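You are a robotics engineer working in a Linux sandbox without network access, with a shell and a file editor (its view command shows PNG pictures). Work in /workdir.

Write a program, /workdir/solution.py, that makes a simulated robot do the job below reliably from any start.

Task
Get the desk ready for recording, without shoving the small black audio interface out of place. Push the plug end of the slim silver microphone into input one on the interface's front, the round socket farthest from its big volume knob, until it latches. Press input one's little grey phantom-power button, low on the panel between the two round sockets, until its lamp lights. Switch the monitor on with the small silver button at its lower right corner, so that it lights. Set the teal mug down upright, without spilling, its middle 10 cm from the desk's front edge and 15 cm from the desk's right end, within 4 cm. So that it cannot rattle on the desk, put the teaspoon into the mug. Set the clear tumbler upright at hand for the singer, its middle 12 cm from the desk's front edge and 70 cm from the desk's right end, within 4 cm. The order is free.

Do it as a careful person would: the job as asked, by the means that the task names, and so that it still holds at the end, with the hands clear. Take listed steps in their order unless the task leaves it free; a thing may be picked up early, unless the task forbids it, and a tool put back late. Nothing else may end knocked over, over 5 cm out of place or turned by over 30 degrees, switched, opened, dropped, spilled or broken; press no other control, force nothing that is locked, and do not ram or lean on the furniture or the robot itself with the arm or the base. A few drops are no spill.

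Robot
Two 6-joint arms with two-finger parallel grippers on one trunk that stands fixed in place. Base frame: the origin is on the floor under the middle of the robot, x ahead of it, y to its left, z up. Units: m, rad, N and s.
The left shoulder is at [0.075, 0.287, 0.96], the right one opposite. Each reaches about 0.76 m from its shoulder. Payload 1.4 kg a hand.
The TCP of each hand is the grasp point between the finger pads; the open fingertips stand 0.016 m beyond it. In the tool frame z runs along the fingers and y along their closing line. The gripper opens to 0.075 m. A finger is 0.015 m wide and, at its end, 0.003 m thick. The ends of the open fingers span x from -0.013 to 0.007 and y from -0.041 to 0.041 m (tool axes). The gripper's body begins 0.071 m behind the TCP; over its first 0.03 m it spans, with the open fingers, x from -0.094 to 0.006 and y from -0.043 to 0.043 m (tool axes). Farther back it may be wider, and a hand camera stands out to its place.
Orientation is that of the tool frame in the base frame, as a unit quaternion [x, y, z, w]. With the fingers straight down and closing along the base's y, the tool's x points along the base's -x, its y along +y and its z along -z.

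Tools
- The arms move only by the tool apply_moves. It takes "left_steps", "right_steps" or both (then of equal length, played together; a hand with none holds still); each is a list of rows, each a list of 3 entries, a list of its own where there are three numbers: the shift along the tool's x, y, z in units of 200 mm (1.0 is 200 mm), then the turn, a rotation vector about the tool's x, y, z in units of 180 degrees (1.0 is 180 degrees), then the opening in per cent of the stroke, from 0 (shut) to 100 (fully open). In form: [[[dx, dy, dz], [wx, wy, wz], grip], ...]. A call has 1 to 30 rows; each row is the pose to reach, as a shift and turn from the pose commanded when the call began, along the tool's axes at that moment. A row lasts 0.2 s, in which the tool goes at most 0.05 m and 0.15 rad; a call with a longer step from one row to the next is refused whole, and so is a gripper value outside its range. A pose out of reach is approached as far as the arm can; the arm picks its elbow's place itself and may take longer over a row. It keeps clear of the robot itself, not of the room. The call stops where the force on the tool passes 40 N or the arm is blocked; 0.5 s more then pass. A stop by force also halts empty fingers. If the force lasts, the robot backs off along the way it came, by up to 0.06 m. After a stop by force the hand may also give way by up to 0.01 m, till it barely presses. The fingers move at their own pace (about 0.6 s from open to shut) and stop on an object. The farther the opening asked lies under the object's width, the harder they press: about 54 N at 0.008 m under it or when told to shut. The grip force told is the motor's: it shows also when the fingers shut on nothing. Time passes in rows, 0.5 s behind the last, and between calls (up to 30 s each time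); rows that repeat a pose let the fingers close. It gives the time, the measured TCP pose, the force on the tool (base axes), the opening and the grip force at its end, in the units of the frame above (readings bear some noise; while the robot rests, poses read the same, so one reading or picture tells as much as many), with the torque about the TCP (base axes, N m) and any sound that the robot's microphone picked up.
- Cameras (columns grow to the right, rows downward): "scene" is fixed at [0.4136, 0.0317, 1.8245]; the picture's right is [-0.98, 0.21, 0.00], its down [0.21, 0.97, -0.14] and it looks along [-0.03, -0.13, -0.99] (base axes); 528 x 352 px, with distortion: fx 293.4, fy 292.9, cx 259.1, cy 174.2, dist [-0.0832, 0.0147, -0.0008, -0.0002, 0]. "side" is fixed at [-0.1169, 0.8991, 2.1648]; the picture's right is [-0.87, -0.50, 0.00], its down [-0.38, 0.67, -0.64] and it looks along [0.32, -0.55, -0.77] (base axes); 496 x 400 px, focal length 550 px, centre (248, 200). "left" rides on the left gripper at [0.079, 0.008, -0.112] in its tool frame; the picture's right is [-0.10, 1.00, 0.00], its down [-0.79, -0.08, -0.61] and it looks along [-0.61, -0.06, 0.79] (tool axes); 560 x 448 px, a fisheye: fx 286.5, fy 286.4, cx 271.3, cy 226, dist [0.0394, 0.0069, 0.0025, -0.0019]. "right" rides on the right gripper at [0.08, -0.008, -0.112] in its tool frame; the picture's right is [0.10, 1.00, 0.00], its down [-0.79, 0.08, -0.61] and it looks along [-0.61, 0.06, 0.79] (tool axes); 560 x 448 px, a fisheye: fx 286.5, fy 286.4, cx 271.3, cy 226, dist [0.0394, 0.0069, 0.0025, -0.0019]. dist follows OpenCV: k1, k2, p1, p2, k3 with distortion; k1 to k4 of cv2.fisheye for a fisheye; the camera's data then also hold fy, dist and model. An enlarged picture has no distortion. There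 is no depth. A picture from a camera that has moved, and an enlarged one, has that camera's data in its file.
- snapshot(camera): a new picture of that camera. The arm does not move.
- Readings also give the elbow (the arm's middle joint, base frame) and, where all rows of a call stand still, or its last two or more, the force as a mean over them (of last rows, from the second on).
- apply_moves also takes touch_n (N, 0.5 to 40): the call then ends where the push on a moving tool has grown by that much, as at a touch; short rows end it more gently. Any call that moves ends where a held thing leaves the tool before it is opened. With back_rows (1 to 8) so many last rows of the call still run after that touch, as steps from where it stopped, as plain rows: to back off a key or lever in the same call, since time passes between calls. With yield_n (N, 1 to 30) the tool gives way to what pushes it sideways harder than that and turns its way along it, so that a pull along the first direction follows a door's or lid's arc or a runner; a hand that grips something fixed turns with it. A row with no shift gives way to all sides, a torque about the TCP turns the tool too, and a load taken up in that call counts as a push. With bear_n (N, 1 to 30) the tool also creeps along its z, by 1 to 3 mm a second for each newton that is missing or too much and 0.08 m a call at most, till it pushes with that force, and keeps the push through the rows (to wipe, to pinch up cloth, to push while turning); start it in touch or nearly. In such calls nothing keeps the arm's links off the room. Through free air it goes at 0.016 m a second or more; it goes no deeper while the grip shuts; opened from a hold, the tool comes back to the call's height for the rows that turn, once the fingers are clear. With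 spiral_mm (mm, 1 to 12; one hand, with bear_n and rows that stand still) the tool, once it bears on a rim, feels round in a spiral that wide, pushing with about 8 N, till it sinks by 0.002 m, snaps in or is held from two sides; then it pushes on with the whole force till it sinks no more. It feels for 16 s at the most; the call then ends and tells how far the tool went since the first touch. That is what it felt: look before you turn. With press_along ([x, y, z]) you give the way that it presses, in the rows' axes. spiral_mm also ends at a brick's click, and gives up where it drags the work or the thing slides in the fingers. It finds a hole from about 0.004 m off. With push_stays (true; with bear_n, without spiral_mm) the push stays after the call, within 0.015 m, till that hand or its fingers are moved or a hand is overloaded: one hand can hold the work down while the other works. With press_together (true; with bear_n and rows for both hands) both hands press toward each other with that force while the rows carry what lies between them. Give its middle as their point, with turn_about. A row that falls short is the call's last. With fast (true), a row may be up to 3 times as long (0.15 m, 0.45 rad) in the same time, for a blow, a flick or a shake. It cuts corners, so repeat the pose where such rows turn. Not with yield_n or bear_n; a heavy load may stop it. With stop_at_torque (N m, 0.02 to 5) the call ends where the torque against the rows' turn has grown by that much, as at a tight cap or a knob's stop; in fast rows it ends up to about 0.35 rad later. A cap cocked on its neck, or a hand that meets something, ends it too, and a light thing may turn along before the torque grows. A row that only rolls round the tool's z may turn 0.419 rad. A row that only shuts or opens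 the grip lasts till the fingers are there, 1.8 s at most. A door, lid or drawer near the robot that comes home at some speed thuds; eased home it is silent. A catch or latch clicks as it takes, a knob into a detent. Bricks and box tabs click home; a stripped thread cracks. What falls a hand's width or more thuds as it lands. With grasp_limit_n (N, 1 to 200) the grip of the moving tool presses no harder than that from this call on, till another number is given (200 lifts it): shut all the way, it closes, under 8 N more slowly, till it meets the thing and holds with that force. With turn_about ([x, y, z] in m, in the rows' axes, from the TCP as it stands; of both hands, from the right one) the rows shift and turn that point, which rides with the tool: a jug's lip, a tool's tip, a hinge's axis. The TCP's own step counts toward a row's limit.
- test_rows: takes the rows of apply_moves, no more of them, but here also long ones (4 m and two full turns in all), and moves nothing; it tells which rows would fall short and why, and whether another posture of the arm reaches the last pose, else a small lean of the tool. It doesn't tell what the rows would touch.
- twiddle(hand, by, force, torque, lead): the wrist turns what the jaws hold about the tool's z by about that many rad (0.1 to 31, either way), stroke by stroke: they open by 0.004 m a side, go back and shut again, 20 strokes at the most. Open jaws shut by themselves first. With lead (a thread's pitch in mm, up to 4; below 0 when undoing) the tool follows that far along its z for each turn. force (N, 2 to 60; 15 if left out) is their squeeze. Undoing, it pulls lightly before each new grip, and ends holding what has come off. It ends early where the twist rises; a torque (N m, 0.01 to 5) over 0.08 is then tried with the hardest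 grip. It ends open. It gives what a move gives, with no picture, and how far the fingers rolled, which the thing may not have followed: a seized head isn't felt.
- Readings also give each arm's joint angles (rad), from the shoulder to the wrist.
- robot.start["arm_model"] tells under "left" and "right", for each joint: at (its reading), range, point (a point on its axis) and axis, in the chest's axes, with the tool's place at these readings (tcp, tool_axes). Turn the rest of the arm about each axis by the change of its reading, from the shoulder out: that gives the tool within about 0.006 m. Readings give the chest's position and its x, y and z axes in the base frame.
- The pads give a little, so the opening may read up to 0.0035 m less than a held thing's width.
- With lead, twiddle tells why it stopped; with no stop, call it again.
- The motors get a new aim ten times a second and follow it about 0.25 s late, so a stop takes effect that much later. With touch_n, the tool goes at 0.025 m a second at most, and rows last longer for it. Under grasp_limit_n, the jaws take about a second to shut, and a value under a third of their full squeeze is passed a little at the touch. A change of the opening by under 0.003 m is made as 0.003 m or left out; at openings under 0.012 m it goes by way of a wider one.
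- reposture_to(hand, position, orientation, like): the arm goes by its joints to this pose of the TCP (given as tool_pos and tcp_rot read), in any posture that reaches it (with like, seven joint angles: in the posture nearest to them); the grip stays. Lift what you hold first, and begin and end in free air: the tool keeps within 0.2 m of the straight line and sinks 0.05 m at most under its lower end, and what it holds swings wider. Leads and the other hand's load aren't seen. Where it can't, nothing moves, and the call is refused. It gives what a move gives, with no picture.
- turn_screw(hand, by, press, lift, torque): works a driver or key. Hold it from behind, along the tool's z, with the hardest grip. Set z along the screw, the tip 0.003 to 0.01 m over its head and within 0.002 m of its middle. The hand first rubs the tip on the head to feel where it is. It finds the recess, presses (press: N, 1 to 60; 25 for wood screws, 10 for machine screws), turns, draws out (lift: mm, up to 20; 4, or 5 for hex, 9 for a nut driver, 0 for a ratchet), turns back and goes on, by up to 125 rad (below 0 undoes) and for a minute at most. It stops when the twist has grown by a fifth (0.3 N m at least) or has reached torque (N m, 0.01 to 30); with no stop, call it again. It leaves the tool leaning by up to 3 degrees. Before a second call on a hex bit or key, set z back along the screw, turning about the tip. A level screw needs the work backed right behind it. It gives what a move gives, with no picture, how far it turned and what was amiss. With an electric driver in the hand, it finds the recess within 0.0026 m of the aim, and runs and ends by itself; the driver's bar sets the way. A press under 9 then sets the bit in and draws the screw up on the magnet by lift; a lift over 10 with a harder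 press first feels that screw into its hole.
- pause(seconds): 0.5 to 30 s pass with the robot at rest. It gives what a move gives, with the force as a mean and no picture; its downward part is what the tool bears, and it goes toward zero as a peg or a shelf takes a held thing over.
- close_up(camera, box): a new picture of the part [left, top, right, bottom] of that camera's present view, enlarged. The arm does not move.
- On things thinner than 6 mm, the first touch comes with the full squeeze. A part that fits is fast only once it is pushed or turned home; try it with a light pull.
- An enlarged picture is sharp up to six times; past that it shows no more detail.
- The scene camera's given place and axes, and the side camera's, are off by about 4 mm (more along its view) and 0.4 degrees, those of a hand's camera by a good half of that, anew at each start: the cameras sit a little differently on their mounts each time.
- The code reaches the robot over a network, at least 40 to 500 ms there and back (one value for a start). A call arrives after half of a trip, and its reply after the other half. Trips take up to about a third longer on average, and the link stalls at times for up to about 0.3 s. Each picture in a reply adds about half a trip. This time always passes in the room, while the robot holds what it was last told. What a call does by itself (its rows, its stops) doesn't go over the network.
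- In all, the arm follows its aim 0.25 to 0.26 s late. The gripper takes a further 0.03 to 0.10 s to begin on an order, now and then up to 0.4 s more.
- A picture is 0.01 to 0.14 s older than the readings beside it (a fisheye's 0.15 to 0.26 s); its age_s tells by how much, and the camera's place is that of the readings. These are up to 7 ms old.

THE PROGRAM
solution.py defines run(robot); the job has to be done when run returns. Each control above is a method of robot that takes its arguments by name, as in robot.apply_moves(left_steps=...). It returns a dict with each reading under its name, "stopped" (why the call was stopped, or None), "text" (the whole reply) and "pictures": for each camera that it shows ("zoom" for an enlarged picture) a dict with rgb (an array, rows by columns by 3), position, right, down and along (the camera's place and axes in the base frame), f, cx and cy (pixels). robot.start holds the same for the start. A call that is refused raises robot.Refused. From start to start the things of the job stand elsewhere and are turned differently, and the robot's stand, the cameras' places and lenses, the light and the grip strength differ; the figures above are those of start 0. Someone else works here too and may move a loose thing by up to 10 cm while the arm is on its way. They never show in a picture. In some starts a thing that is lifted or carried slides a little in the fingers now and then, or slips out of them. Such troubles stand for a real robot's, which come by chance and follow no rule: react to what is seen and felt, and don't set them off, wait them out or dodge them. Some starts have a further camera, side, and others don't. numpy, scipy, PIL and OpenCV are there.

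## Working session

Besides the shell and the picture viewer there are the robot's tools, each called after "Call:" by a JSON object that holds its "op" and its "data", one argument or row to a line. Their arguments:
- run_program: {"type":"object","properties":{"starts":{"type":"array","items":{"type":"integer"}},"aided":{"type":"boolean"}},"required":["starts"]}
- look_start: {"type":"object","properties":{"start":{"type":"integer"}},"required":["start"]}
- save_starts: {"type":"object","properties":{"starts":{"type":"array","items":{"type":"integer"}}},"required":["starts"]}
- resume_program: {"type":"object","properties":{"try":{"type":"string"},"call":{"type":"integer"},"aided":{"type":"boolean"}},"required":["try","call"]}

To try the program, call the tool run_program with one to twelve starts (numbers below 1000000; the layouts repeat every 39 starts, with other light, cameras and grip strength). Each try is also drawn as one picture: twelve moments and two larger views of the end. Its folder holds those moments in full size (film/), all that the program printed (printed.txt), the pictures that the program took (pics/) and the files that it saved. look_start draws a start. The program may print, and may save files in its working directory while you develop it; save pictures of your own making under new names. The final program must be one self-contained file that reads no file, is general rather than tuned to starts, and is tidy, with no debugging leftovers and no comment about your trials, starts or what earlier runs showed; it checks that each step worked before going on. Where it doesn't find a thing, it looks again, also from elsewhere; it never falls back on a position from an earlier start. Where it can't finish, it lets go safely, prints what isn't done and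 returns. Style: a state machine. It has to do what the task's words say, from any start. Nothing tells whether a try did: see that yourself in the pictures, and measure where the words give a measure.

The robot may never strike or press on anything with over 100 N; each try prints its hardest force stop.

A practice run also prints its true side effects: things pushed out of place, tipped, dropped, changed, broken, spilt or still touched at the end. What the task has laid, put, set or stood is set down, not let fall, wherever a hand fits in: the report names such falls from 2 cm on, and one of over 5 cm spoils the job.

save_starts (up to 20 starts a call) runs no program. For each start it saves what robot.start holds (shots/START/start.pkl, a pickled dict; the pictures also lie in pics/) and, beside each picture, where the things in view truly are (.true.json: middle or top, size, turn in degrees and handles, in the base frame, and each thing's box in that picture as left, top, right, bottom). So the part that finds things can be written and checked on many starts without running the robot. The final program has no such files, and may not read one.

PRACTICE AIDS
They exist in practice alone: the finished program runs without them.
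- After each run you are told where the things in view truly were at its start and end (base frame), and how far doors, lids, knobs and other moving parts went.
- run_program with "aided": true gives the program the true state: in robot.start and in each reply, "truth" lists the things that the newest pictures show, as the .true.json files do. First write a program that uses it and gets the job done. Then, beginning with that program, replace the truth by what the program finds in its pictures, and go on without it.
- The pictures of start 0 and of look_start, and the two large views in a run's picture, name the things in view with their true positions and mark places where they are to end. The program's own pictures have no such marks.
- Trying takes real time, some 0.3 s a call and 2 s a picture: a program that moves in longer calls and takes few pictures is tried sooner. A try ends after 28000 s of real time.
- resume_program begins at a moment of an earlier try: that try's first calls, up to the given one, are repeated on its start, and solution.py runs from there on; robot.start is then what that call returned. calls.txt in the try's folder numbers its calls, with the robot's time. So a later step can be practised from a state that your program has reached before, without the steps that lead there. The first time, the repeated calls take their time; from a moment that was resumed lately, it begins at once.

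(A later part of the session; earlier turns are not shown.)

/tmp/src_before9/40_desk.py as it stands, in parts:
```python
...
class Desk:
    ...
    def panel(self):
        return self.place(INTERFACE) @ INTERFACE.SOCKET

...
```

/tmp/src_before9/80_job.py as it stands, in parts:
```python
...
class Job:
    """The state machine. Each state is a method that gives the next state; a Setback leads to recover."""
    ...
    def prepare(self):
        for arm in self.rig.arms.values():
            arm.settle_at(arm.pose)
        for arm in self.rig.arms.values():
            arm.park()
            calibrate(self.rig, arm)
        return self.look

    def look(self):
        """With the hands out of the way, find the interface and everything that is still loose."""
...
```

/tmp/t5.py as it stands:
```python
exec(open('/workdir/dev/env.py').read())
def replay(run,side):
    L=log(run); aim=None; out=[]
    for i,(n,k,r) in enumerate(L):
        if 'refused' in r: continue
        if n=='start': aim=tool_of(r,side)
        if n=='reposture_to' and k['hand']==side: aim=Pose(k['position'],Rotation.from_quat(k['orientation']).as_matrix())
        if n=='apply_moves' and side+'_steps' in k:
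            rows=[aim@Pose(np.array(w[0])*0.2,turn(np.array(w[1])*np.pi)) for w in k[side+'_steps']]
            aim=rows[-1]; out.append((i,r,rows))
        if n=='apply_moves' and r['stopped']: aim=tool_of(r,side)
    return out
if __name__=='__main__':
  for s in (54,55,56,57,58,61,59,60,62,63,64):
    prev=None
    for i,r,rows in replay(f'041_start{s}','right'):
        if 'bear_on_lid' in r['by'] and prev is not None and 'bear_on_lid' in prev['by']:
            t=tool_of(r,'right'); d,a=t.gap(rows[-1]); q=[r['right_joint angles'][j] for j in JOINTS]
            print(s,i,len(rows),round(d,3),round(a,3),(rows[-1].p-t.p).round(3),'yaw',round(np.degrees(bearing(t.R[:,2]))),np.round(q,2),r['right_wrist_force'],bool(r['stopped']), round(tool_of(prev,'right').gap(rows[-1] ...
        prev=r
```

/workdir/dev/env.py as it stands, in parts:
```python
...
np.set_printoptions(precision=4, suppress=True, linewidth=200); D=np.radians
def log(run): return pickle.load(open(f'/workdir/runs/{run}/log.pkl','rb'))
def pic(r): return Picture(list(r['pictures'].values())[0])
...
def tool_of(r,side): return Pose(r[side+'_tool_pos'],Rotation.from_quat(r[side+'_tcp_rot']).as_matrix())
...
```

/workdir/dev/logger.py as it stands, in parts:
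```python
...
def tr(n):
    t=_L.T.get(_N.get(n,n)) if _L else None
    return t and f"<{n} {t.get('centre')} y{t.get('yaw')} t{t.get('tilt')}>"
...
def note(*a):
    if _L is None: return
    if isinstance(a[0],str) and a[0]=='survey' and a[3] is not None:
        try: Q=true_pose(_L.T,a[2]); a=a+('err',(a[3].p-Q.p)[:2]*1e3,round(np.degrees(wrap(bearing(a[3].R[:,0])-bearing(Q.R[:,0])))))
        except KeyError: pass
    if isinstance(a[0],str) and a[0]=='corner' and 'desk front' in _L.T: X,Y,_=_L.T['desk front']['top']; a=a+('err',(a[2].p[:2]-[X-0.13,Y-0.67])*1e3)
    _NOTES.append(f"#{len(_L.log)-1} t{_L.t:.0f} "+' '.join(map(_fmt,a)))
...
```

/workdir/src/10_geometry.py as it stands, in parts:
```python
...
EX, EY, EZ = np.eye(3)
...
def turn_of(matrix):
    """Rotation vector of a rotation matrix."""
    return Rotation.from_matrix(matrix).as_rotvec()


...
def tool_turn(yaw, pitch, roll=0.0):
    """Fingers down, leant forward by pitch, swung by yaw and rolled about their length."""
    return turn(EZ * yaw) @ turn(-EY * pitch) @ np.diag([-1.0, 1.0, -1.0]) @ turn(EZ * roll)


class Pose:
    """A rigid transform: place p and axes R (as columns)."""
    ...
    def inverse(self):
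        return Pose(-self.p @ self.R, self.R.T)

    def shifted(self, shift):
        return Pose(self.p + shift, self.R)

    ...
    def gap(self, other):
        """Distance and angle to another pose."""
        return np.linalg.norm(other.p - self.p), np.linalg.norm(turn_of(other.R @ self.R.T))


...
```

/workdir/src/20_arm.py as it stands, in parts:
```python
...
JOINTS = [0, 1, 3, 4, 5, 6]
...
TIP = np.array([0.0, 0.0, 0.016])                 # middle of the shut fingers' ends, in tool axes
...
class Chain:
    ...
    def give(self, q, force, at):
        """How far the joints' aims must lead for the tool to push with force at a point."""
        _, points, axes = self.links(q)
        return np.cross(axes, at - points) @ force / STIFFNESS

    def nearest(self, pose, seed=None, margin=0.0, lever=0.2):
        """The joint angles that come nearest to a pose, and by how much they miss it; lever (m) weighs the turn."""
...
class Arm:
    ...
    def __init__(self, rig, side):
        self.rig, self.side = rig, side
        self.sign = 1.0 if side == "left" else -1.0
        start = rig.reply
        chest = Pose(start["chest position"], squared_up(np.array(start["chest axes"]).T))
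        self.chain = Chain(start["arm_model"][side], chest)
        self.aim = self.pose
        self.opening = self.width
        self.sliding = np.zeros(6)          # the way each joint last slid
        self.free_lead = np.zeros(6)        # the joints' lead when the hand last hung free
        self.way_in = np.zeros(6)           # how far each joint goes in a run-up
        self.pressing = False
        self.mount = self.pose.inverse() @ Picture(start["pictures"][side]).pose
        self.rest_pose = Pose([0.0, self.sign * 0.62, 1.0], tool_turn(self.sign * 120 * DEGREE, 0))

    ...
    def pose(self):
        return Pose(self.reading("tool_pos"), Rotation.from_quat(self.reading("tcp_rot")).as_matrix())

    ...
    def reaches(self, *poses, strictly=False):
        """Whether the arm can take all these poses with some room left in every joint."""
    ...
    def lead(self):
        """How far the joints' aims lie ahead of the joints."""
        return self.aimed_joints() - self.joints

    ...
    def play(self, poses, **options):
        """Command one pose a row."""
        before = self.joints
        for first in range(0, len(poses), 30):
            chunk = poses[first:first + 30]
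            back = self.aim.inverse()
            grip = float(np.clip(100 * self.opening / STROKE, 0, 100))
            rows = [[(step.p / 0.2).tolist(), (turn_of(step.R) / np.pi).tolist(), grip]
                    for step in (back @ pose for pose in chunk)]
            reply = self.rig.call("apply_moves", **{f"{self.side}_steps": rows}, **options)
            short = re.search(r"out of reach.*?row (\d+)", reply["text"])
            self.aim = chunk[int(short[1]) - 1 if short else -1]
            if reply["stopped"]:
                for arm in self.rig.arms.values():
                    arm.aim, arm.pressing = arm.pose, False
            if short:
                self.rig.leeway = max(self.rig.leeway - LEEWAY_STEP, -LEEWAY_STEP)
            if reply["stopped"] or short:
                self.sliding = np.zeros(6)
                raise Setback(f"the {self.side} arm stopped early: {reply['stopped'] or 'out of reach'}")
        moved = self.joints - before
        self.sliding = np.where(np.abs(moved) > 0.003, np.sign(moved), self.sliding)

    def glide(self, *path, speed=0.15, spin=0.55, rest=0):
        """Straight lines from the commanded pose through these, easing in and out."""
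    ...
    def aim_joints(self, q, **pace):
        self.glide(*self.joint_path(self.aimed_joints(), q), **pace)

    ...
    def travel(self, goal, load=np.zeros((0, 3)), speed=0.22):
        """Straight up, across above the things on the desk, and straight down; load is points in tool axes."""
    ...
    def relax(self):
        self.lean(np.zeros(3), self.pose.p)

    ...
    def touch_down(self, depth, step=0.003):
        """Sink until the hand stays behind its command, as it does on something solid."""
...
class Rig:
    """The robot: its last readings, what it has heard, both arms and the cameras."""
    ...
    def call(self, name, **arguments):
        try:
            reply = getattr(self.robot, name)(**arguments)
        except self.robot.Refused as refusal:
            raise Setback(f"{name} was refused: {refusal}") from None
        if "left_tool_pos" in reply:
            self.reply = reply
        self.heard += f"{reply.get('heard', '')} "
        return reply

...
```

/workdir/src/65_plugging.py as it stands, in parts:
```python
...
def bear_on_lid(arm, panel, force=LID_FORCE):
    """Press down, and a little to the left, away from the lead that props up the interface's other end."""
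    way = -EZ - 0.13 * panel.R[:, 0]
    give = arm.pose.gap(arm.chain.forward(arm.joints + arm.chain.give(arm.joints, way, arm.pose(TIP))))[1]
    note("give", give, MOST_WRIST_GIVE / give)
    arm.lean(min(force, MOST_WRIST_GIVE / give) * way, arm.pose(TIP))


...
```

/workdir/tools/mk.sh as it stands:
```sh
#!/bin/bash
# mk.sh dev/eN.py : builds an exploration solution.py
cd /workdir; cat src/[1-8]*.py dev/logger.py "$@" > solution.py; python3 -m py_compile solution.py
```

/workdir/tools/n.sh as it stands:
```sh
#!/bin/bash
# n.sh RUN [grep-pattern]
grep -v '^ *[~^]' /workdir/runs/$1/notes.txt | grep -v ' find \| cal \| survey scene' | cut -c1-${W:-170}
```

View /workdir/view/a.png

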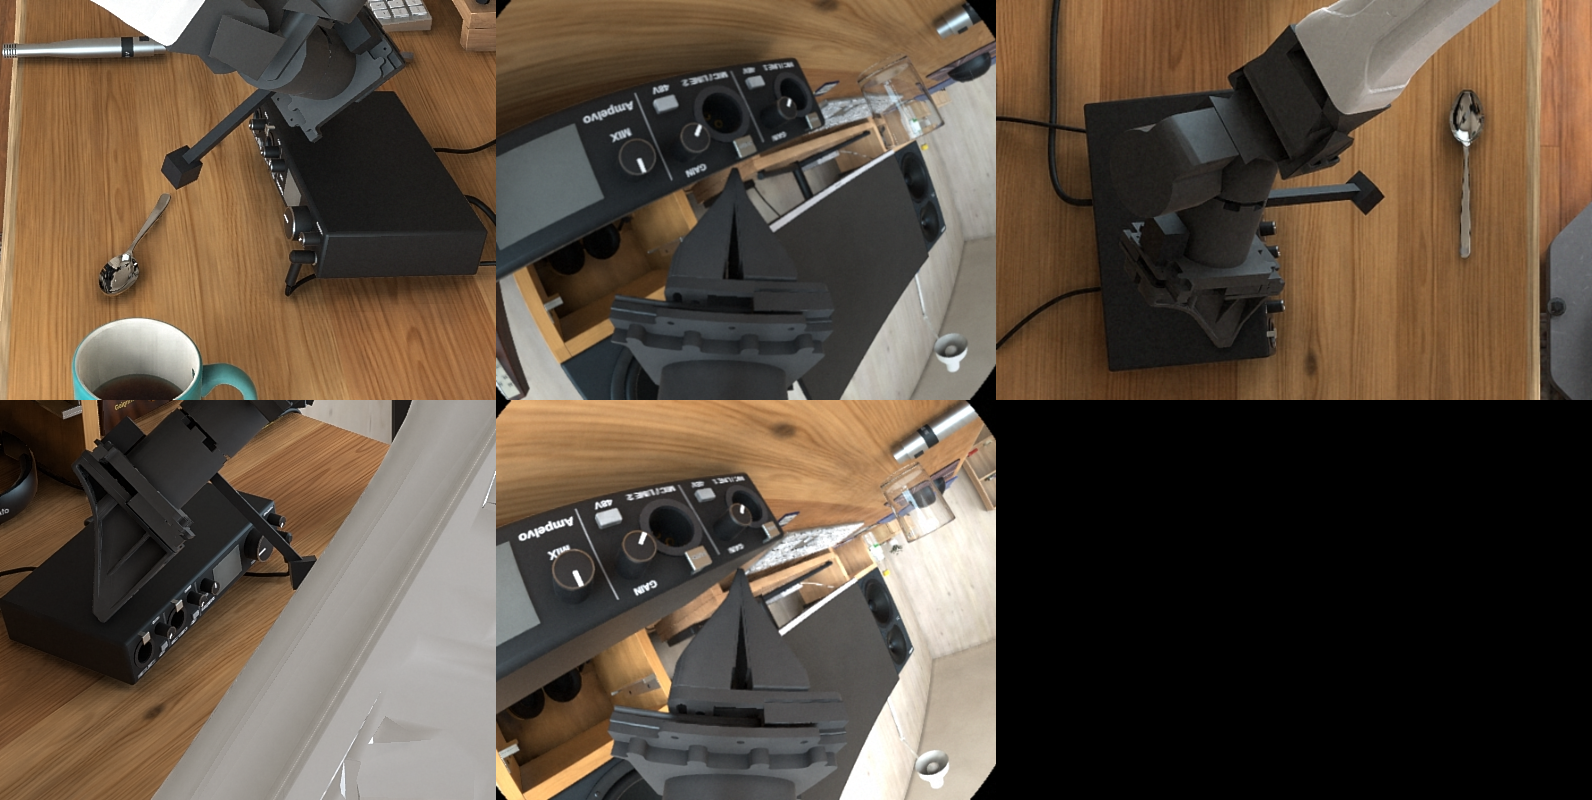

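```bash
cd /workdir && cat > /tmp/t10.py <<'E'
exec(open('/tmp/t5.py').read().split("if __name__")[0])
import os,re
def dump(run,sel,side='right'):
    L=log(run); print(run)
    for i,r,rows in replay(run,side):
        if sel(i,r):
            j=i-1
            while 'time' not in L[j][2] or side+'_tool_pos' not in L[j][2]: j-=1
            p=L[j][2]; t=tool_of(r,side); t0=tool_of(p,side)
            print(i,'STOP' if r['stopped'] else 'ok  ',len(rows),'dt',round(r['time']-p['time'],1),'cmd-before',(rows[-1].p-t0.p).round(3),np.round(t0.gap(rows[-1]),3),'after',np.round(t.gap(rows[-1]),3),'tool-axes',(rows[-1].inverse()@t0).p.round(3),turn_of(rows[-1].R.T@t0.R).round(2),'z',rows[-1].p[2].round(3),r[side+'_gripper_force'])
if __name__=='__main__':
    f=lambda i,r:'bear_on_lid' in r['by']
    dump('047_start136',f); dump('047_start100',f); dump('046_start89',f); dump('046_start67',f)
    dump('046_start136',lambda i,r:f(i,r) and i<180)
    print([r['text'] for n,k,r in log('047_start136') if r.get('stopped')][0][-700:])
E
python3 /tmp/t10.py
```

```text
047_start136
38 ok   5 dt 2.9 cmd-before [-0.018 -0.006 -0.034] [0.038 0.086] after [0.036 0.089] tool-axes [-0.033  0.015 -0.012] [-0.03 -0.08 -0.03] z 0.763 33.6
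39 ok   8 dt 2.4 cmd-before [-0.034 -0.012 -0.057] [0.067 0.163] after [0.062 0.164] tool-axes [-0.058  0.026 -0.022] [-0.05 -0.14 -0.05] z 0.736 33.3
43 ok   8 dt 3.4 cmd-before [-0.045 -0.016 -0.072] [0.086 0.213] after [0.084 0.228] tool-axes [-0.073  0.034 -0.029] [-0.07 -0.19 -0.07] z 0.717 33.3
44 STOP 4 dt 2.1 cmd-before [-0.05  -0.019 -0.079] [0.096 0.239] after [0.105 0.299] tool-axes [-0.081  0.038 -0.033] [-0.09 -0.21 -0.08] z 0.708 33.2
047_start100
37 ok   5 dt 2.4 cmd-before [-0.014 -0.007 -0.03 ] [0.033 0.077] after [0.031 0.076] tool-axes [-0.029  0.012 -0.012] [-0.02 -0.07 -0.02] z 0.77 41.9
38 ok   8 dt 2.3 cmd-before [-0.028 -0.014 -0.051] [0.06  0.148] after [0.054 0.145] tool-axes [-0.051  0.022 -0.022] [-0.05 -0.13 -0.04] z 0.746 42.2
42 ok   5 dt 2.4 cmd-before [-0.038 -0.019 -0.064] [0.077 0.194] after [0.075 0.198] tool-axes [-0.065  0.028 -0.029] [-0.07 -0.17 -0.06] z 0.727 42.3
43 ok   4 dt 1.5 cmd-before [-0.042 -0.022 -0.071] [0.085 0.216] after [0.084 0.226] tool-axes [-0.072  0.032 -0.033] [-0.08 -0.19 -0.07] z 0.719 42.6
47 ok   4 dt 2.3 cmd-before [-0.047 -0.026 -0.078] [0.094 0.24 ] after [0.093 0.253] tool-axes [-0.079  0.036 -0.037] [-0.09 -0.21 -0.08] z 0.71 42.2
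48 ok   4 dt 1.4 cmd-before [-0.051 -0.029 -0.084] [0.103 0.264] after [0.102 0.273] tool-axes [-0.086  0.04  -0.041] [-0.1  -0.23 -0.09] z 0.702 41.9
52 STOP 4 dt 2.8 cmd-before [-0.056 -0.033 -0.091] [0.112 0.288] after [0.123 0.348] tool-axes [-0.093  0.044 -0.044] [-0.11 -0.25 -0.1 ] z 0.694 42.1
046_start89
182 ok   8 dt 2.3 cmd-before [-0.019 -0.003 -0.036] [0.041 0.094] after [0.04  0.104] tool-axes [-0.036  0.015 -0.013] [-0.03 -0.09 -0.02] z 0.778 30.3
183 ok   8 dt 2.4 cmd-before [-0.036 -0.011 -0.06 ] [0.071 0.183] after [0.064 0.167] tool-axes [-0.061  0.029 -0.022] [-0.07 -0.16 -0.04] z 0.752 29.9
184 ok   8 dt 2.3 cmd-before [-0.047 -0.022 -0.08 ] [0.095 0.245] after [0.091 0.244] tool-axes [-0.076  0.045 -0.033] [-0.12 -0.2  -0.06] z 0.727 30.5
185 ok   8 dt 2.4 cmd-before [-0.06  -0.034 -0.1  ] [0.121 0.321] after [0.116 0.306] tool-axes [-0.093  0.063 -0.046] [-0.17 -0.26 -0.08] z 0.704 29.6
046_start67
107 ok   5 dt 1.8 cmd-before [-0.016 -0.006 -0.031] [0.035 0.078] after [0.034 0.088] tool-axes [-0.031  0.01  -0.014] [-0.01 -0.07 -0.03] z 0.764 31.1
108 ok   10 dt 2.8 cmd-before [-0.039 -0.016 -0.062] [0.075 0.193] after [0.068 0.178] tool-axes [-0.065  0.022 -0.03 ] [-0.04 -0.17 -0.08] z 0.731 31.0
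109 ok   10 dt 2.8 cmd-before [-0.055 -0.03  -0.088] [0.108 0.282] after [0.104 0.281] tool-axes [-0.089  0.039 -0.048] [-0.09 -0.24 -0.12] z 0.7 31.2
046_start136
107 ok   5 dt 1.7 cmd-before [-0.018 -0.005 -0.034] [0.039 0.093] after [0.037 0.091] tool-axes [-0.034  0.014 -0.012] [-0.03 -0.08 -0.03] z 0.762 4.1
108 ok   9 dt 2.6 cmd-before [-0.035 -0.012 -0.058] [0.069 0.176] after [0.063 0.163] tool-axes [-0.059  0.027 -0.022] [-0.06 -0.15 -0.06] z 0.736 4.3
109 ok   8 dt 2.4 cmd-before [-0.049 -0.022 -0.077] [0.094 0.247] after [0.092 0.246] tool-axes [-0.078  0.041 -0.033] [-0.1  -0.21 -0.08] z 0.712 4.2
110 STOP 8 dt 2.9 cmd-before [-0.066 -0.033 -0.098] [0.123 0.33 ] after [0.133 0.376] tool-axes [-0.098  0.057 -0.047] [-0.15 -0.28 -0.1 ] z 0.689 3.7
124 ok   5 dt 1.8 cmd-before [-0.007 -0.004 -0.014] [0.016 0.042] after [0.01  0.035] tool-axes [-0.014  0.008 -0.004] [ 0.   -0.03 -0.03] z 0.784 11.2
125 ok   9 dt 2.5 cmd-before [-0.021 -0.01  -0.036] [0.043 0.111] after [0.04  0.121] tool-axes [-0.036  0.019 -0.012] [-0.03 -0.09 -0.05] z 0.757 10.7
126 ok   9 dt 2.6 cmd-before [-0.037 -0.02  -0.059] [0.072 0.204] after [0.071 0.202] tool-axes [-0.06   0.034 -0.022] [-0.08 -0.17 -0.08] z 0.731 11.1
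127 STOP 9 dt 3.1 cmd-before [-0.054 -0.03  -0.081] [0.102 0.286] after [0.113 0.337] tool-axes [-0.082  0.049 -0.037] [-0.11 -0.24 -0.11] z 0.707 11.1
149 ok   8 dt 2.3 cmd-before [-0.018 -0.005 -0.035] [0.039 0.091] after [0.037 0.093] tool-axes [-0.034  0.015 -0.013] [-0.03 -0.08 -0.03] z 0.762 4.3
150 ok   9 dt 2.6 cmd-before [-0.035 -0.012 -0.058] [0.069 0.177] after [0.064 0.166] tool-axes [-0.059  0.027 -0.023] [-0.07 -0.15 -0.06] z 0.735 3.7
151 STOP 9 dt 3.1 cmd-before [-0.049 -0.022 -0.079] [0.096 0.25 ] after [0.104 0.289] tool-axes [-0.079  0.041 -0.035] [-0.11 -0.21 -0.08] z 0.71 4.6
173 ok   5 dt 1.8 cmd-before [-0.018 -0.005 -0.037] [0.041 0.091] after [0.04  0.101] tool-axes [-0.035  0.016 -0.014] [-0.03 -0.08 -0.03] z 0.759 8.5
174 ok   8 dt 2.4 cmd-before [-0.036 -0.012 -0.061] [0.072 0.181] after [0.066 0.172] tool-axes [-0.062  0.027 -0.023] [-0.06 -0.16 -0.06] z 0.733 8.4
175 ok   8 dt 2.4 cmd-before [-0.049 -0.023 -0.081] [0.097 0.252] after [0.096 0.249] tool-axes [-0.081  0.043 -0.033] [-0.1  -0.22 -0.08] z 0.708 8.6
176 STOP 8 dt 2.9 cmd-before [-0.067 -0.033 -0.102] [0.126 0.329] after [0.137 0.389] tool-axes [-0.102  0.058 -0.047] [-0.14 -0.28 -0.11] z 0.685 8.6
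 0.3]
left_elbow: [0.0341, 0.4142, 1.2061]
right_tool_pos: [0.6303, -0.0032, 0.7938]
right_tcp_rot: [-0.124, 0.874, 0.338, 0.327]
right_wrist_force: [2.3, 2.0, -0.3]
right_mean force: [2.17, 1.32, 9.16]
right_moment: [0.08, -0.07, 0.03]
right_gripper_width: 0.0
right_gripper_force: 33.2
right_joint angles: [0.34, 1.183, 0.0, 1.026, 0.045, 1.082, 0.295]
right_elbow: [0.3091, -0.2122, 1.0599]
right joints allow a turn about the tool's z of: [1.745, -2.269]
chest position: [0.0, -0.0001, 0.9597]
chest axes: [[1.0, 0.0, 0.0], [0.0, 1.0, 0.0], [0.0, 0.0, 1.0]]
stops so far: 1
stopped in row 4 (right hand): the arm was blocked (hand on something outside); the commanded pose is now the measured one
```

```bash
cd /workdir && cat > /tmp/t11.py <<'E'
exec(open('/tmp/t5.py').read().split("if __name__")[0])
import os,re
out=[]
for run in sorted(os.listdir('runs')):
    if not os.path.exists(f'runs/{run}/log.pkl') or not 8<=int(run[:3])<=35: continue
    try: L=log(run)
    except Exception: continue
    if 'arm_model' not in L[0][2] : continue
    class Rb: start=L[0][2]
    try: ch=Rig(Rb).right.chain; R=replay(run,'right')
    except Exception as e: print(run,e); continue
    ch.low[2]=0; prev=None; best=None
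    for i,r,rows in R:
        st=bool(r['stopped'] and 'blocked' in r['stopped'] and 'right' in r['stopped'])
        if r['stopped'] and not st: prev=r; continue
        ref=prev if st else r
        n=int(re.findall(r'row (\d+)',r['stopped'])[0]) if st else len(rows)
        t=tool_of(ref,'right'); q=np.array(ref['right_joint angles'])[JOINTS]; q=ch.nearest(t,q)[0]
        qa=ch.nearest(rows[n-1],q)[0]; d,a=t.gap(rows[n-1])
        row=(run,i,'STOP' if st else 'ok',len(rows),n,round(d,3),round(a,3),(qa-q).round(3),qa.round(2),r.get('right_mean force'))
        if st: out.append(row)
        elif d>0.07 and (best is None or d>best[5]): best=row
        prev=r
    if best: out.append(best)
for o in sorted(out,key=lambda o:o[5]): print(*o)
E
python3 /tmp/t11.py | cut -c1-170
```

```text
018_start0 'left'
019_start0 'left'
020_start0 'left'
021_start0 'left'
022_start0 'left'
023_start0 'left'
035_start9 170 ok 9 9 0.078 0.204 [ 0.014  0.09   0.051  0.06  -0.009  0.006] [ 0.58  0.92  1.54  0.42  1.28 -0.47] [-1.75, -3.29, 14.93]
032_start1 257 ok 9 9 0.085 0.235 [ 0.001  0.092  0.055  0.085  0.037 -0.001] [ 0.43  0.98  1.39  0.58  1.29 -0.6 ] [-0.96, -0.52, 15.22]
032_start9 456 ok 9 9 0.089 0.251 [0.003 0.095 0.053 0.102 0.025 0.003] [ 0.56  0.93  1.55  0.43  1.35 -0.47] [-1.85, -1.47, 15.74]
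030_start0 39 ok 9 9 0.093 0.253 [-0.002  0.103  0.05   0.099  0.026 -0.002] [ 0.52  1.09  1.21  0.63  1.32 -0.5 ] [-3.35, -1.26, 14.98]
012_start3 22 ok 3 3 0.1 0.255 [-0.002  0.116  0.048  0.088  0.046 -0.004] [ 0.5   1.13  1.16  0.6   1.32 -0.52] [-3.11, -1.65, 16.61]
013_start0 26 ok 4 4 0.11 0.317 [-0.     0.114  0.069  0.134 -0.005 -0.001] [0.41 0.87 1.65 0.41 1.6  0.05] [-1.98, -0.82, 18.84]
016_start3 38 ok 11 11 0.11 0.298 [-0.     0.113  0.065  0.119  0.032 -0.001] [ 0.54  1.14  1.19  0.64  1.34 -0.48] [0.05, -0.56, 16.48]
016_start0 38 ok 11 11 0.111 0.292 [ 0.     0.12   0.063  0.107  0.029 -0.001] [ 0.54  1.2   1.08  0.69  1.35 -0.48] [-1.57, -1.4, 17.74]
010_start0 14 ok 3 3 0.115 0.311 [ 0.002  0.13   0.057  0.123  0.044 -0.004] [ 0.51  1.19  1.11  0.71  1.31 -0.52] [1.11, 0.86, 18.88]
017_start0 39 ok 8 8 0.118 0.307 [ 0.002  0.122  0.077  0.107  0.03  -0.002] [ 0.56  1.22  1.06  0.71  1.36 -0.47] [1.19, 0.41, 18.24]
014_start0 23 ok 10 10 0.136 0.376 [0.001 0.148 0.078 0.146 0.049 0.003] [ 0.52  1.17  1.2   0.7   1.34 -0.5 ] [-2.31, -1.27, 21.33]
035_start1 227 ok 3 3 0.147 0.475 [ 0.037  0.123  0.097  0.244 -0.068  0.011] [ 0.46  1.01  1.46  0.71  1.15 -0.6 ] None
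016_start3 39 STOP 10 10 0.156 0.435 [ 0.001  0.167  0.089  0.178  0.048 -0.005] [ 0.54  1.19  1.21  0.7   1.35 -0.49] [-2.1, -1.21, 23.5]
016_start0 39 STOP 11 11 0.158 0.428 [ 0.001  0.169  0.096  0.162  0.046 -0.003] [ 0.54  1.25  1.12  0.74  1.36 -0.48] [-0.43, -0.55, 24.76]
```

```bash
cd /workdir && cat > dev/h2.py <<'E'
def main(robot):
    J=Job(robot); J.prepare(); J.look(); rig,desk=J.rig,J.desk; arm=rig.right; panel=desk.panel()
    globals()['MOST_WRIST_GIVE']=0.5
    spot = panel([0.05, 0.0215, -0.058]); arm.opening=0.0; first=True
    for yaw,pitch,roll in ((45,51,38),(45,51,0),(45,51,20),(45,51,55),(30,45,38),(30,45,0),(55,58,38),(45,51,38)):
        R=tool_turn(*np.radians([yaw,pitch,roll])); pose=Pose(spot-R@TIP,R)
        if not arm.reaches(pose.shifted([0,0,0.04]),pose): note('no',yaw,pitch,roll); continue
        if first: arm.travel(pose.shifted(0.045*EZ)); first=False
        else: arm.glide(pose.shifted(0.04*EZ),speed=0.08,rest=1)
        arm.glide(pose.shifted(0.02 * EZ), speed=0.03, rest=2); arm.touch_down(0.056, 0.004); ok=None
        for f in (3,6,8,9,10,11,12,13,14,15):
            try: bear_on_lid(arm,panel,f)
            except Setback as e: break
            ok=(f,np.array(arm.pose.gap(arm.aim)),arm.lead(),arm.joints,rig.reply['right_mean force'],(panel.inverse()(arm.pose(TIP))*1e3))
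        note('case',yaw,pitch,roll,*ok,tr('box'))
        if arm.pressing: arm.relax()
        arm.glide(arm.aim.shifted(0.04*EZ),speed=0.06)
E
tools/mk.sh dev/h2.py; grep -h 'snap' runs/0{37,41,46}_*/notes.txt -B2 | grep ' push ' | awk '{print $4}' | sort -n | uniq -c; for r in runs/0{37,41,46}_*; do grep ' push \| slid ' $r/notes.txt | awk '{printf "%s ", $4}'; echo -n '| '; done
```

```text
4 0.486 5 | 4 0.386 5 | 4 | 4 | 4 | 4 0.253 5 | 4 0.00326 5 | 4 0.22 5 | 4 | 4 | | | 4 0.358 5 | 4 0.122 5 | 4 -0.0341 5 | 4 0.391 5 | 4 | 4 0.661 5 | | | 4 | 4 0.472 5 | 4 0.198 5 | 4 0.232 5 | 4 0.97 5 | 4 | 4 | 4 0.124 5 | 4 0.3 5 | | 
```

Call:
{"op": "run_program", "data": {
  "starts": [136],
  "aided": true
}}

```text
start 136: the program ran to its end; ended at 207 s after 116 calls; force stops 0; side effects: none; picture: runs/048_start136/film.png
truly, at the start (base frame, m): audio interface middle [0.655, -0.057, 0.761], turned -84.0 degrees; mug middle [0.477, -0.313, 0.775], turned 1.0 degrees; desk front top [0.485, 0.25, 0.728], turned -90.0 degrees; teaspoon middle [0.471, -0.093, 0.735], turned -113.0 degrees; tumbler middle [0.594, 0.249, 0.774], turned -151.0 degrees; condenser microphone middle [0.432, 0.2, 0.738], turned -90.0 degrees; input one gain knob middle [0.58, 0.003, 0.78], turned to 0.0 degrees (shut 0.0, open 270.0); input two gain knob middle [0.584, -0.04, 0.781], turned to 0.0 degrees (shut 0.0, open 270.0); monitor mix knob middle [0.587, -0.059, 0.78], turned to 135.0 degrees (shut 0.0, open 270.0)
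truly, at the end (base frame, m): audio interface middle [0.656, -0.059, 0.761], turned -84.0 degrees; input one phantom power button middle [0.582, 0.0, 0.762], slid to -0.0 (shut 0.0, open 0.002); mug middle [0.477, -0.313, 0.775], turned 1.0 degrees; desk front top [0.485, 0.25, 0.728], turned -90.0 degrees; teaspoon middle [0.471, -0.093, 0.735], turned -113.0 degrees; tumbler middle [0.594, 0.249, 0.774], turned -151.0 degrees; input two release tab middle [0.585, -0.021, 0.788], turned to -0.0 degrees (shut 0.0, open 30.0); input one gain knob middle [0.58, 0.0, 0.78], turned to 0.0 degrees (shut 0.0, open 270.0); input one release tab middle [0.58, 0.021, 0.787], turned to -0.0 degrees (shut 0.0, open 30.0); input two gain knob middle [0.585, -0.043, 0.78], turned to 0.0 degrees (shut 0.0, open 270.0); input two phantom power button middle [0.587, -0.043, 0.762], slid to -0.0 (shut 0.0, open 0.002); monitor mix knob middle [0.587, -0.061, 0.78], turned to 135.0 degrees (shut 0.0, open 270.0); main volume knob middle [0.593, -0.132, 0.775], turned to 45.0 degrees (shut 0.0, open 270.0); headphone volume knob middle [0.598, -0.161, 0.783], turned to 0.0 degrees (shut 0.0, open 270.0); headphone plug middle [0.603, -0.16, 0.755], turned -84.0 degrees; memory card middle [0.646, 0.182, 0.729], turned -78.0 degrees
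truly, parts that move: input one gain knob turns from 0 (shut) to 270 (open) degrees: 0 at the start, 0 to 0 on the way, 0 at the end; input two gain knob turns from 0 (shut) to 270 (open) degrees: 0 at the start, 0 to 0 on the way, 0 at the end; monitor mix knob turns from 0 (shut) to 270 (open) degrees: 135 at the start, 135 to 135 on the way, 135 at the end; monitor power button slides from 0 (shut) to 2 (open) mm: -0 at the start, -0 to -0 on the way, -0 at the end; input one phantom power button slides from 0 (shut) to 2 (open) mm: -0 at the start, -0 to -0 on the way, -0 at the end; main volume knob turns from 0 (shut) to 270 (open) degrees: 45 at the start, 45 to 45 on the way, 45 at the end; headphone volume knob turns from 0 (shut) to 270 (open) degrees: 0 at the start, 0 to 0 on the way, 0 at the end; right speaker power switch turns from -11 (shut) to 11 (open) degrees: -11 at the start, -11 to -11 on the way, -11 at the end
```

```bash
cd /workdir && W=260 tools/n.sh 048_start136 | grep 'case\| no \|Trace\|Error'
```

```text
#36 t62 case 45 51 38 8 [0.089 0.233] [-0.002 0.076 0.033 0.127 0.04 -0.019] [0.341 1.148 1.103 0.024 1.181 0.364] [-3.85, -0.66, 8.82] [ 34.5 19.7 -55.4] <box [0.654, -0.056, 0.762] y-84.0 t83>
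#46 t82 case 45 51 0 6 [0.052 0.127] [0.001 0.049 0.022 0.056 0.002 0.001] [ 0.385 1.073 1.162 0.09  1.264 -0.272] [-4.08, -1.8, 6.28] [ 48.4 22.5 -49.3] <box [0.655, -0.057, 0.761] y-84.0 t82>
#58 t103 case 45 51 20 8 [0.077 0.194] [-0.001 0.076 0.022 0.097 0.024 -0.007] [0.363 1.103 1.145 0.048 1.223 0.077] [-1.47, -0.45, 8.59] [ 40.5 20.8 -50.1] <box [0.654, -0.057, 0.762] y-84.0 t83>
#70 t124 case 45 51 55 8 [0.078 0.205] [ 0.004 0.072 0.025 0.111 0.03 -0.014] [ 0.312 1.121 1.178 -0.015 1.196 0.655] [3.64, 1.23, 8.13] [ 45.9 20.4 -52.1] <box [0.656, -0.058, 0.761] y-84.0 t81>
#82 t145 case 30 45 38 8 [0.075 0.189] [-0.004 0.064 0.035 0.09  0.014 -0.015] [0.403 1.111 1.087 0.168 1.453 0.565] [-0.59, -0.08, 8.04] [ 35.6 19.2 -49.1] <box [0.654, -0.057, 0.762] y-84.0 t84>
#93 t165 case 30 45 0 6 [0.056 0.149] [-0.001 0.053 0.011 0.085 -0.009 0.005] [ 0.44  1.106 1.065 0.183 1.498 -0.067] [5.6, 3.17, 5.41] [ 45.5 21.2 -53.7] <box [0.655, -0.058, 0.761] y-84.0 t82>
#104 t185 case 55 58 38 8 [0.072 0.19 ] [ 0.006 0.08  0.005 0.107 0.038 -0.01 ] [ 0.286 1.138 1.164 -0.05  1.   0.267] [0.22, -0.08, 8.44] [ 47.2 22.8 -47.5] <box [0.655, -0.058, 0.761] y-84.0 t82>
#115 t205 case 45 51 38 8 [0.074 0.188] [-0.002 0.062 0.036 0.092 0.03 -0.016] [0.347 1.121 1.126 0.069 1.208 0.381] [-1.39, -0.03, 8.31] [ 36.5 19.9 -46.4] <box [0.654, -0.058, 0.762] y-84.0 t84>
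```

```bash
cd /workdir && cat > dev/h2.py <<'E'
def main(robot):
    J=Job(robot); J.prepare(); J.look(); rig,desk=J.rig,J.desk; arm=rig.right; panel=desk.panel()
    arm.opening=0.0
    def case(spot,yaw,pitch,roll,rest=2,way=-EZ):
        R=tool_turn(*np.radians([yaw,pitch,roll])); pose=Pose(np.array(spot)-R@TIP,R)
        if not arm.reaches(pose.shifted([0,0,0.04]),pose): note('no',spot,yaw,pitch,roll); return
        arm.travel(pose.shifted(0.045*EZ))
        arm.glide(pose.shifted(0.02 * EZ), speed=0.03, rest=2); arm.touch_down(0.056, 0.004); ok=()
        for f in (4,7,9,11,13,15):
            arm.pressing=True
            try: arm.aim_joints(arm.joints+arm.free_lead+arm.chain.give(arm.joints,f*way,arm.pose(TIP)),speed=0.04,spin=0.25,rest=rest)
            except Setback as e: break
            ok=(f,np.array(arm.pose.gap(arm.aim)),arm.lead(),arm.joints,rig.reply['right_wrist_force'])
        note('case',np.array(spot),yaw,pitch,roll,rest,*ok)
        if arm.pressing: arm.relax()
        arm.glide(arm.aim.shifted(0.04*EZ),speed=0.06)
    case([0.41,0.0,0.728],40,42,0)
    case([0.50,0.03,0.728],40,42,0)
    case([0.55,0.07,0.728],40,44,0)
    case(panel([0.05, 0.0215, -0.015]),45,35,38)
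    case(panel([0.05, 0.0215, -0.058]),45,51,38,0)
    case(panel([0.10, 0.0215, -0.058]),45,51,38)
    case(panel([0.05, 0.0215, -0.058]),45,51,38)
E
tools/mk.sh dev/h2.py
```

```text
(no output)
```

Call:
{"op": "run_program", "data": {
  "starts": [136],
  "aided": true
}}

```text
start 136: the program ran to its end; ended at 226 s after 135 calls; force stops 0; side effects: none; picture: runs/049_start136/film.png
truly, at the start (base frame, m): audio interface middle [0.655, -0.057, 0.761], turned -84.0 degrees; mug middle [0.477, -0.313, 0.775], turned 1.0 degrees; desk front top [0.485, 0.25, 0.728], turned -90.0 degrees; teaspoon middle [0.471, -0.093, 0.735], turned -113.0 degrees; tumbler middle [0.594, 0.249, 0.774], turned -151.0 degrees; condenser microphone middle [0.432, 0.2, 0.738], turned -90.0 degrees; input one gain knob middle [0.58, 0.003, 0.78], turned to 0.0 degrees (shut 0.0, open 270.0); input two gain knob middle [0.584, -0.04, 0.781], turned to 0.0 degrees (shut 0.0, open 270.0); monitor mix knob middle [0.587, -0.059, 0.78], turned to 135.0 degrees (shut 0.0, open 270.0)
truly, at the end (base frame, m): audio interface middle [0.651, -0.052, 0.751], turned -86.0 degrees; input one phantom power button middle [0.58, 0.01, 0.741], slid to -0.0 (shut 0.0, open 0.002); mug middle [0.477, -0.313, 0.775], turned 1.0 degrees; desk front top [0.485, 0.25, 0.728], turned -90.0 degrees; teaspoon middle [0.471, -0.093, 0.735], turned -113.0 degrees; tumbler middle [0.594, 0.249, 0.774], turned -151.0 degrees; input two release tab middle [0.578, -0.012, 0.767], turned to -0.0 degrees (shut 0.0, open 30.0); input two gain knob middle [0.578, -0.033, 0.76], turned to 0.0 degrees (shut 0.0, open 270.0); monitor mix knob middle [0.58, -0.052,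 0.759], turned to 135.0 degrees (shut 0.0, open 270.0); input two phantom power button middle [0.583, -0.033, 0.742], slid to -0.0 (shut 0.0, open 0.002); input one gain knob middle [0.575, 0.01, 0.759], turned to 0.0 degrees (shut 0.0, open 270.0); input one release tab middle [0.575, 0.031, 0.766], turned to -0.0 degrees (shut 0.0, open 30.0); main volume knob middle [0.584, -0.123, 0.754], turned to 45.0 degrees (shut 0.0, open 270.0); headphone volume knob middle [0.586, -0.152, 0.762], turned to 0.0 degrees (shut 0.0, open 270.0); headphone plug middle [0.599, -0.161, 0.742], turned -86.0 degrees; memory card middle [0.646, 0.182, 0.729], turned -78.0 degrees
truly, parts that move: input one gain knob turns from 0 (shut) to 270 (open) degrees: 0 at the start, 0 to 0 on the way, 0 at the end; input two gain knob turns from 0 (shut) to 270 (open) degrees: 0 at the start, 0 to 0 on the way, 0 at the end; monitor mix knob turns from 0 (shut) to 270 (open) degrees: 135 at the start, 135 to 135 on the way, 135 at the end; monitor power button slides from 0 (shut) to 2 (open) mm: -0 at the start, -0 to -0 on the way, -0 at the end; input one phantom power button slides from 0 (shut) to 2 (open) mm: -0 at the start, -0 to -0 on the way, -0 at the end; main volume knob turns from 0 (shut) to 270 (open) degrees: 45 at the start, 45 to 45 on the way, 45 at the end; headphone volume knob turns from 0 (shut) to 270 (open) degrees: 0 at the start, 0 to 0 on the way, 0 at the end; keypad zero key slides from 0 (shut) to 2 (open) mm: -0 at the start, -0 to -0 on the way, -0 at the end
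```

```bash
cd /workdir && W=260 tools/n.sh 049_start136 | grep 'case\| no \|Trace\|Error'
```

```text
#39 t67   !  stopped in row 5 (right hand): the arm was blocked (hand on something outside); the commanded pose is now the measured one ['glide', 'aim_joints', 'case', 'main']
#39 t67 case [0.41 0.  0.728] 40 42 0 2 13 [0.102 0.32 ] [-0.002 0.08  0.039 0.201 -0.  -0.007] [ 0.7 0.7 2.2 -0.5 1.6 -0. ] [-0.7, 0.4, 14.7]
#56 t96   !  stopped in row 5 (right hand): the arm was blocked (hand on something outside); the commanded pose is now the measured one ['glide', 'aim_joints', 'case', 'main']
#56 t96 case [0.5  0.03 0.728] 40 42 0 2 13 [0.099 0.28 ] [-0.003 0.085 0.047 0.148 -0.008 0.005] [ 0.6 0.9 1.7 -0.1 1.5 -0.1] [-0.2, -0.1, 15.3]
#71 t122   !  stopped in row 5 (right hand): the arm was blocked (hand on something outside); the commanded pose is now the measured one ['glide', 'aim_joints', 'case', 'main']
#71 t122 case [0.55 0.07 0.728] 40 44 0 2 9 [0.081 0.212] [0.001 0.07 0.034 0.108 0.001 0.006] [ 0.6 1.1 1.3 0.  1.5 -0. ] [0.2, 0.1, 10.9]
#86 t150   !  stopped in row 5 (right hand): the arm was blocked (hand on something outside); the commanded pose is now the measured one ['glide', 'aim_joints', 'case', 'main']
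#86 t150 case [ 0.599 -0.026 0.778] 45 35 38 2 13 [0.095 0.243] [-0.002 0.096 0.059 0.085 0.049 -0.011] [0.372 1.105 1.008 0.503 1.337 0.314] [2.6, 1.0, 13.9]
#102 t174   !  stopped in row 3 (right hand): the arm was blocked (hand on something outside); the commanded pose is now the measured one ['glide', 'aim_joints', 'case', 'main']
#102 t174 case [ 0.642 -0.021 0.778] 45 51 38 0 7 [0.07 0.185] [ 0.   0.07  0.012 0.103 0.019 -0.004] [0.325 1.134 1.129 0.029 1.236 0.351] [-0.5, 0.3, 6.8]
#118 t199   !  stopped in row 5 (right hand): the arm was blocked (hand on something outside); the commanded pose is now the measured one ['glide', 'aim_joints', 'case', 'main']
#118 t199 case [ 0.647 -0.071 0.778] 45 51 38 2 7 [0.068 0.172] [-0.   0.062 0.029 0.085 0.02 -0.013] [0.234 1.1  1.192 0.02 1.167 0.292] [1.9, 1.3, 7.3]
#134 t224   !  stopped in row 5 (right hand): the arm was blocked (hand on something outside); the commanded pose is now the measured one ['glide', 'aim_joints', 'case', 'main']
#134 t224 case [ 0.642 -0.021 0.778] 45 51 38 2 7 [0.073 0.194] [ 0.003 0.062 0.029 0.104 0.028 -0.007] [0.325 1.143 1.123 0.013 1.233 0.364] [-2.5, -1.0, 8.7]
```

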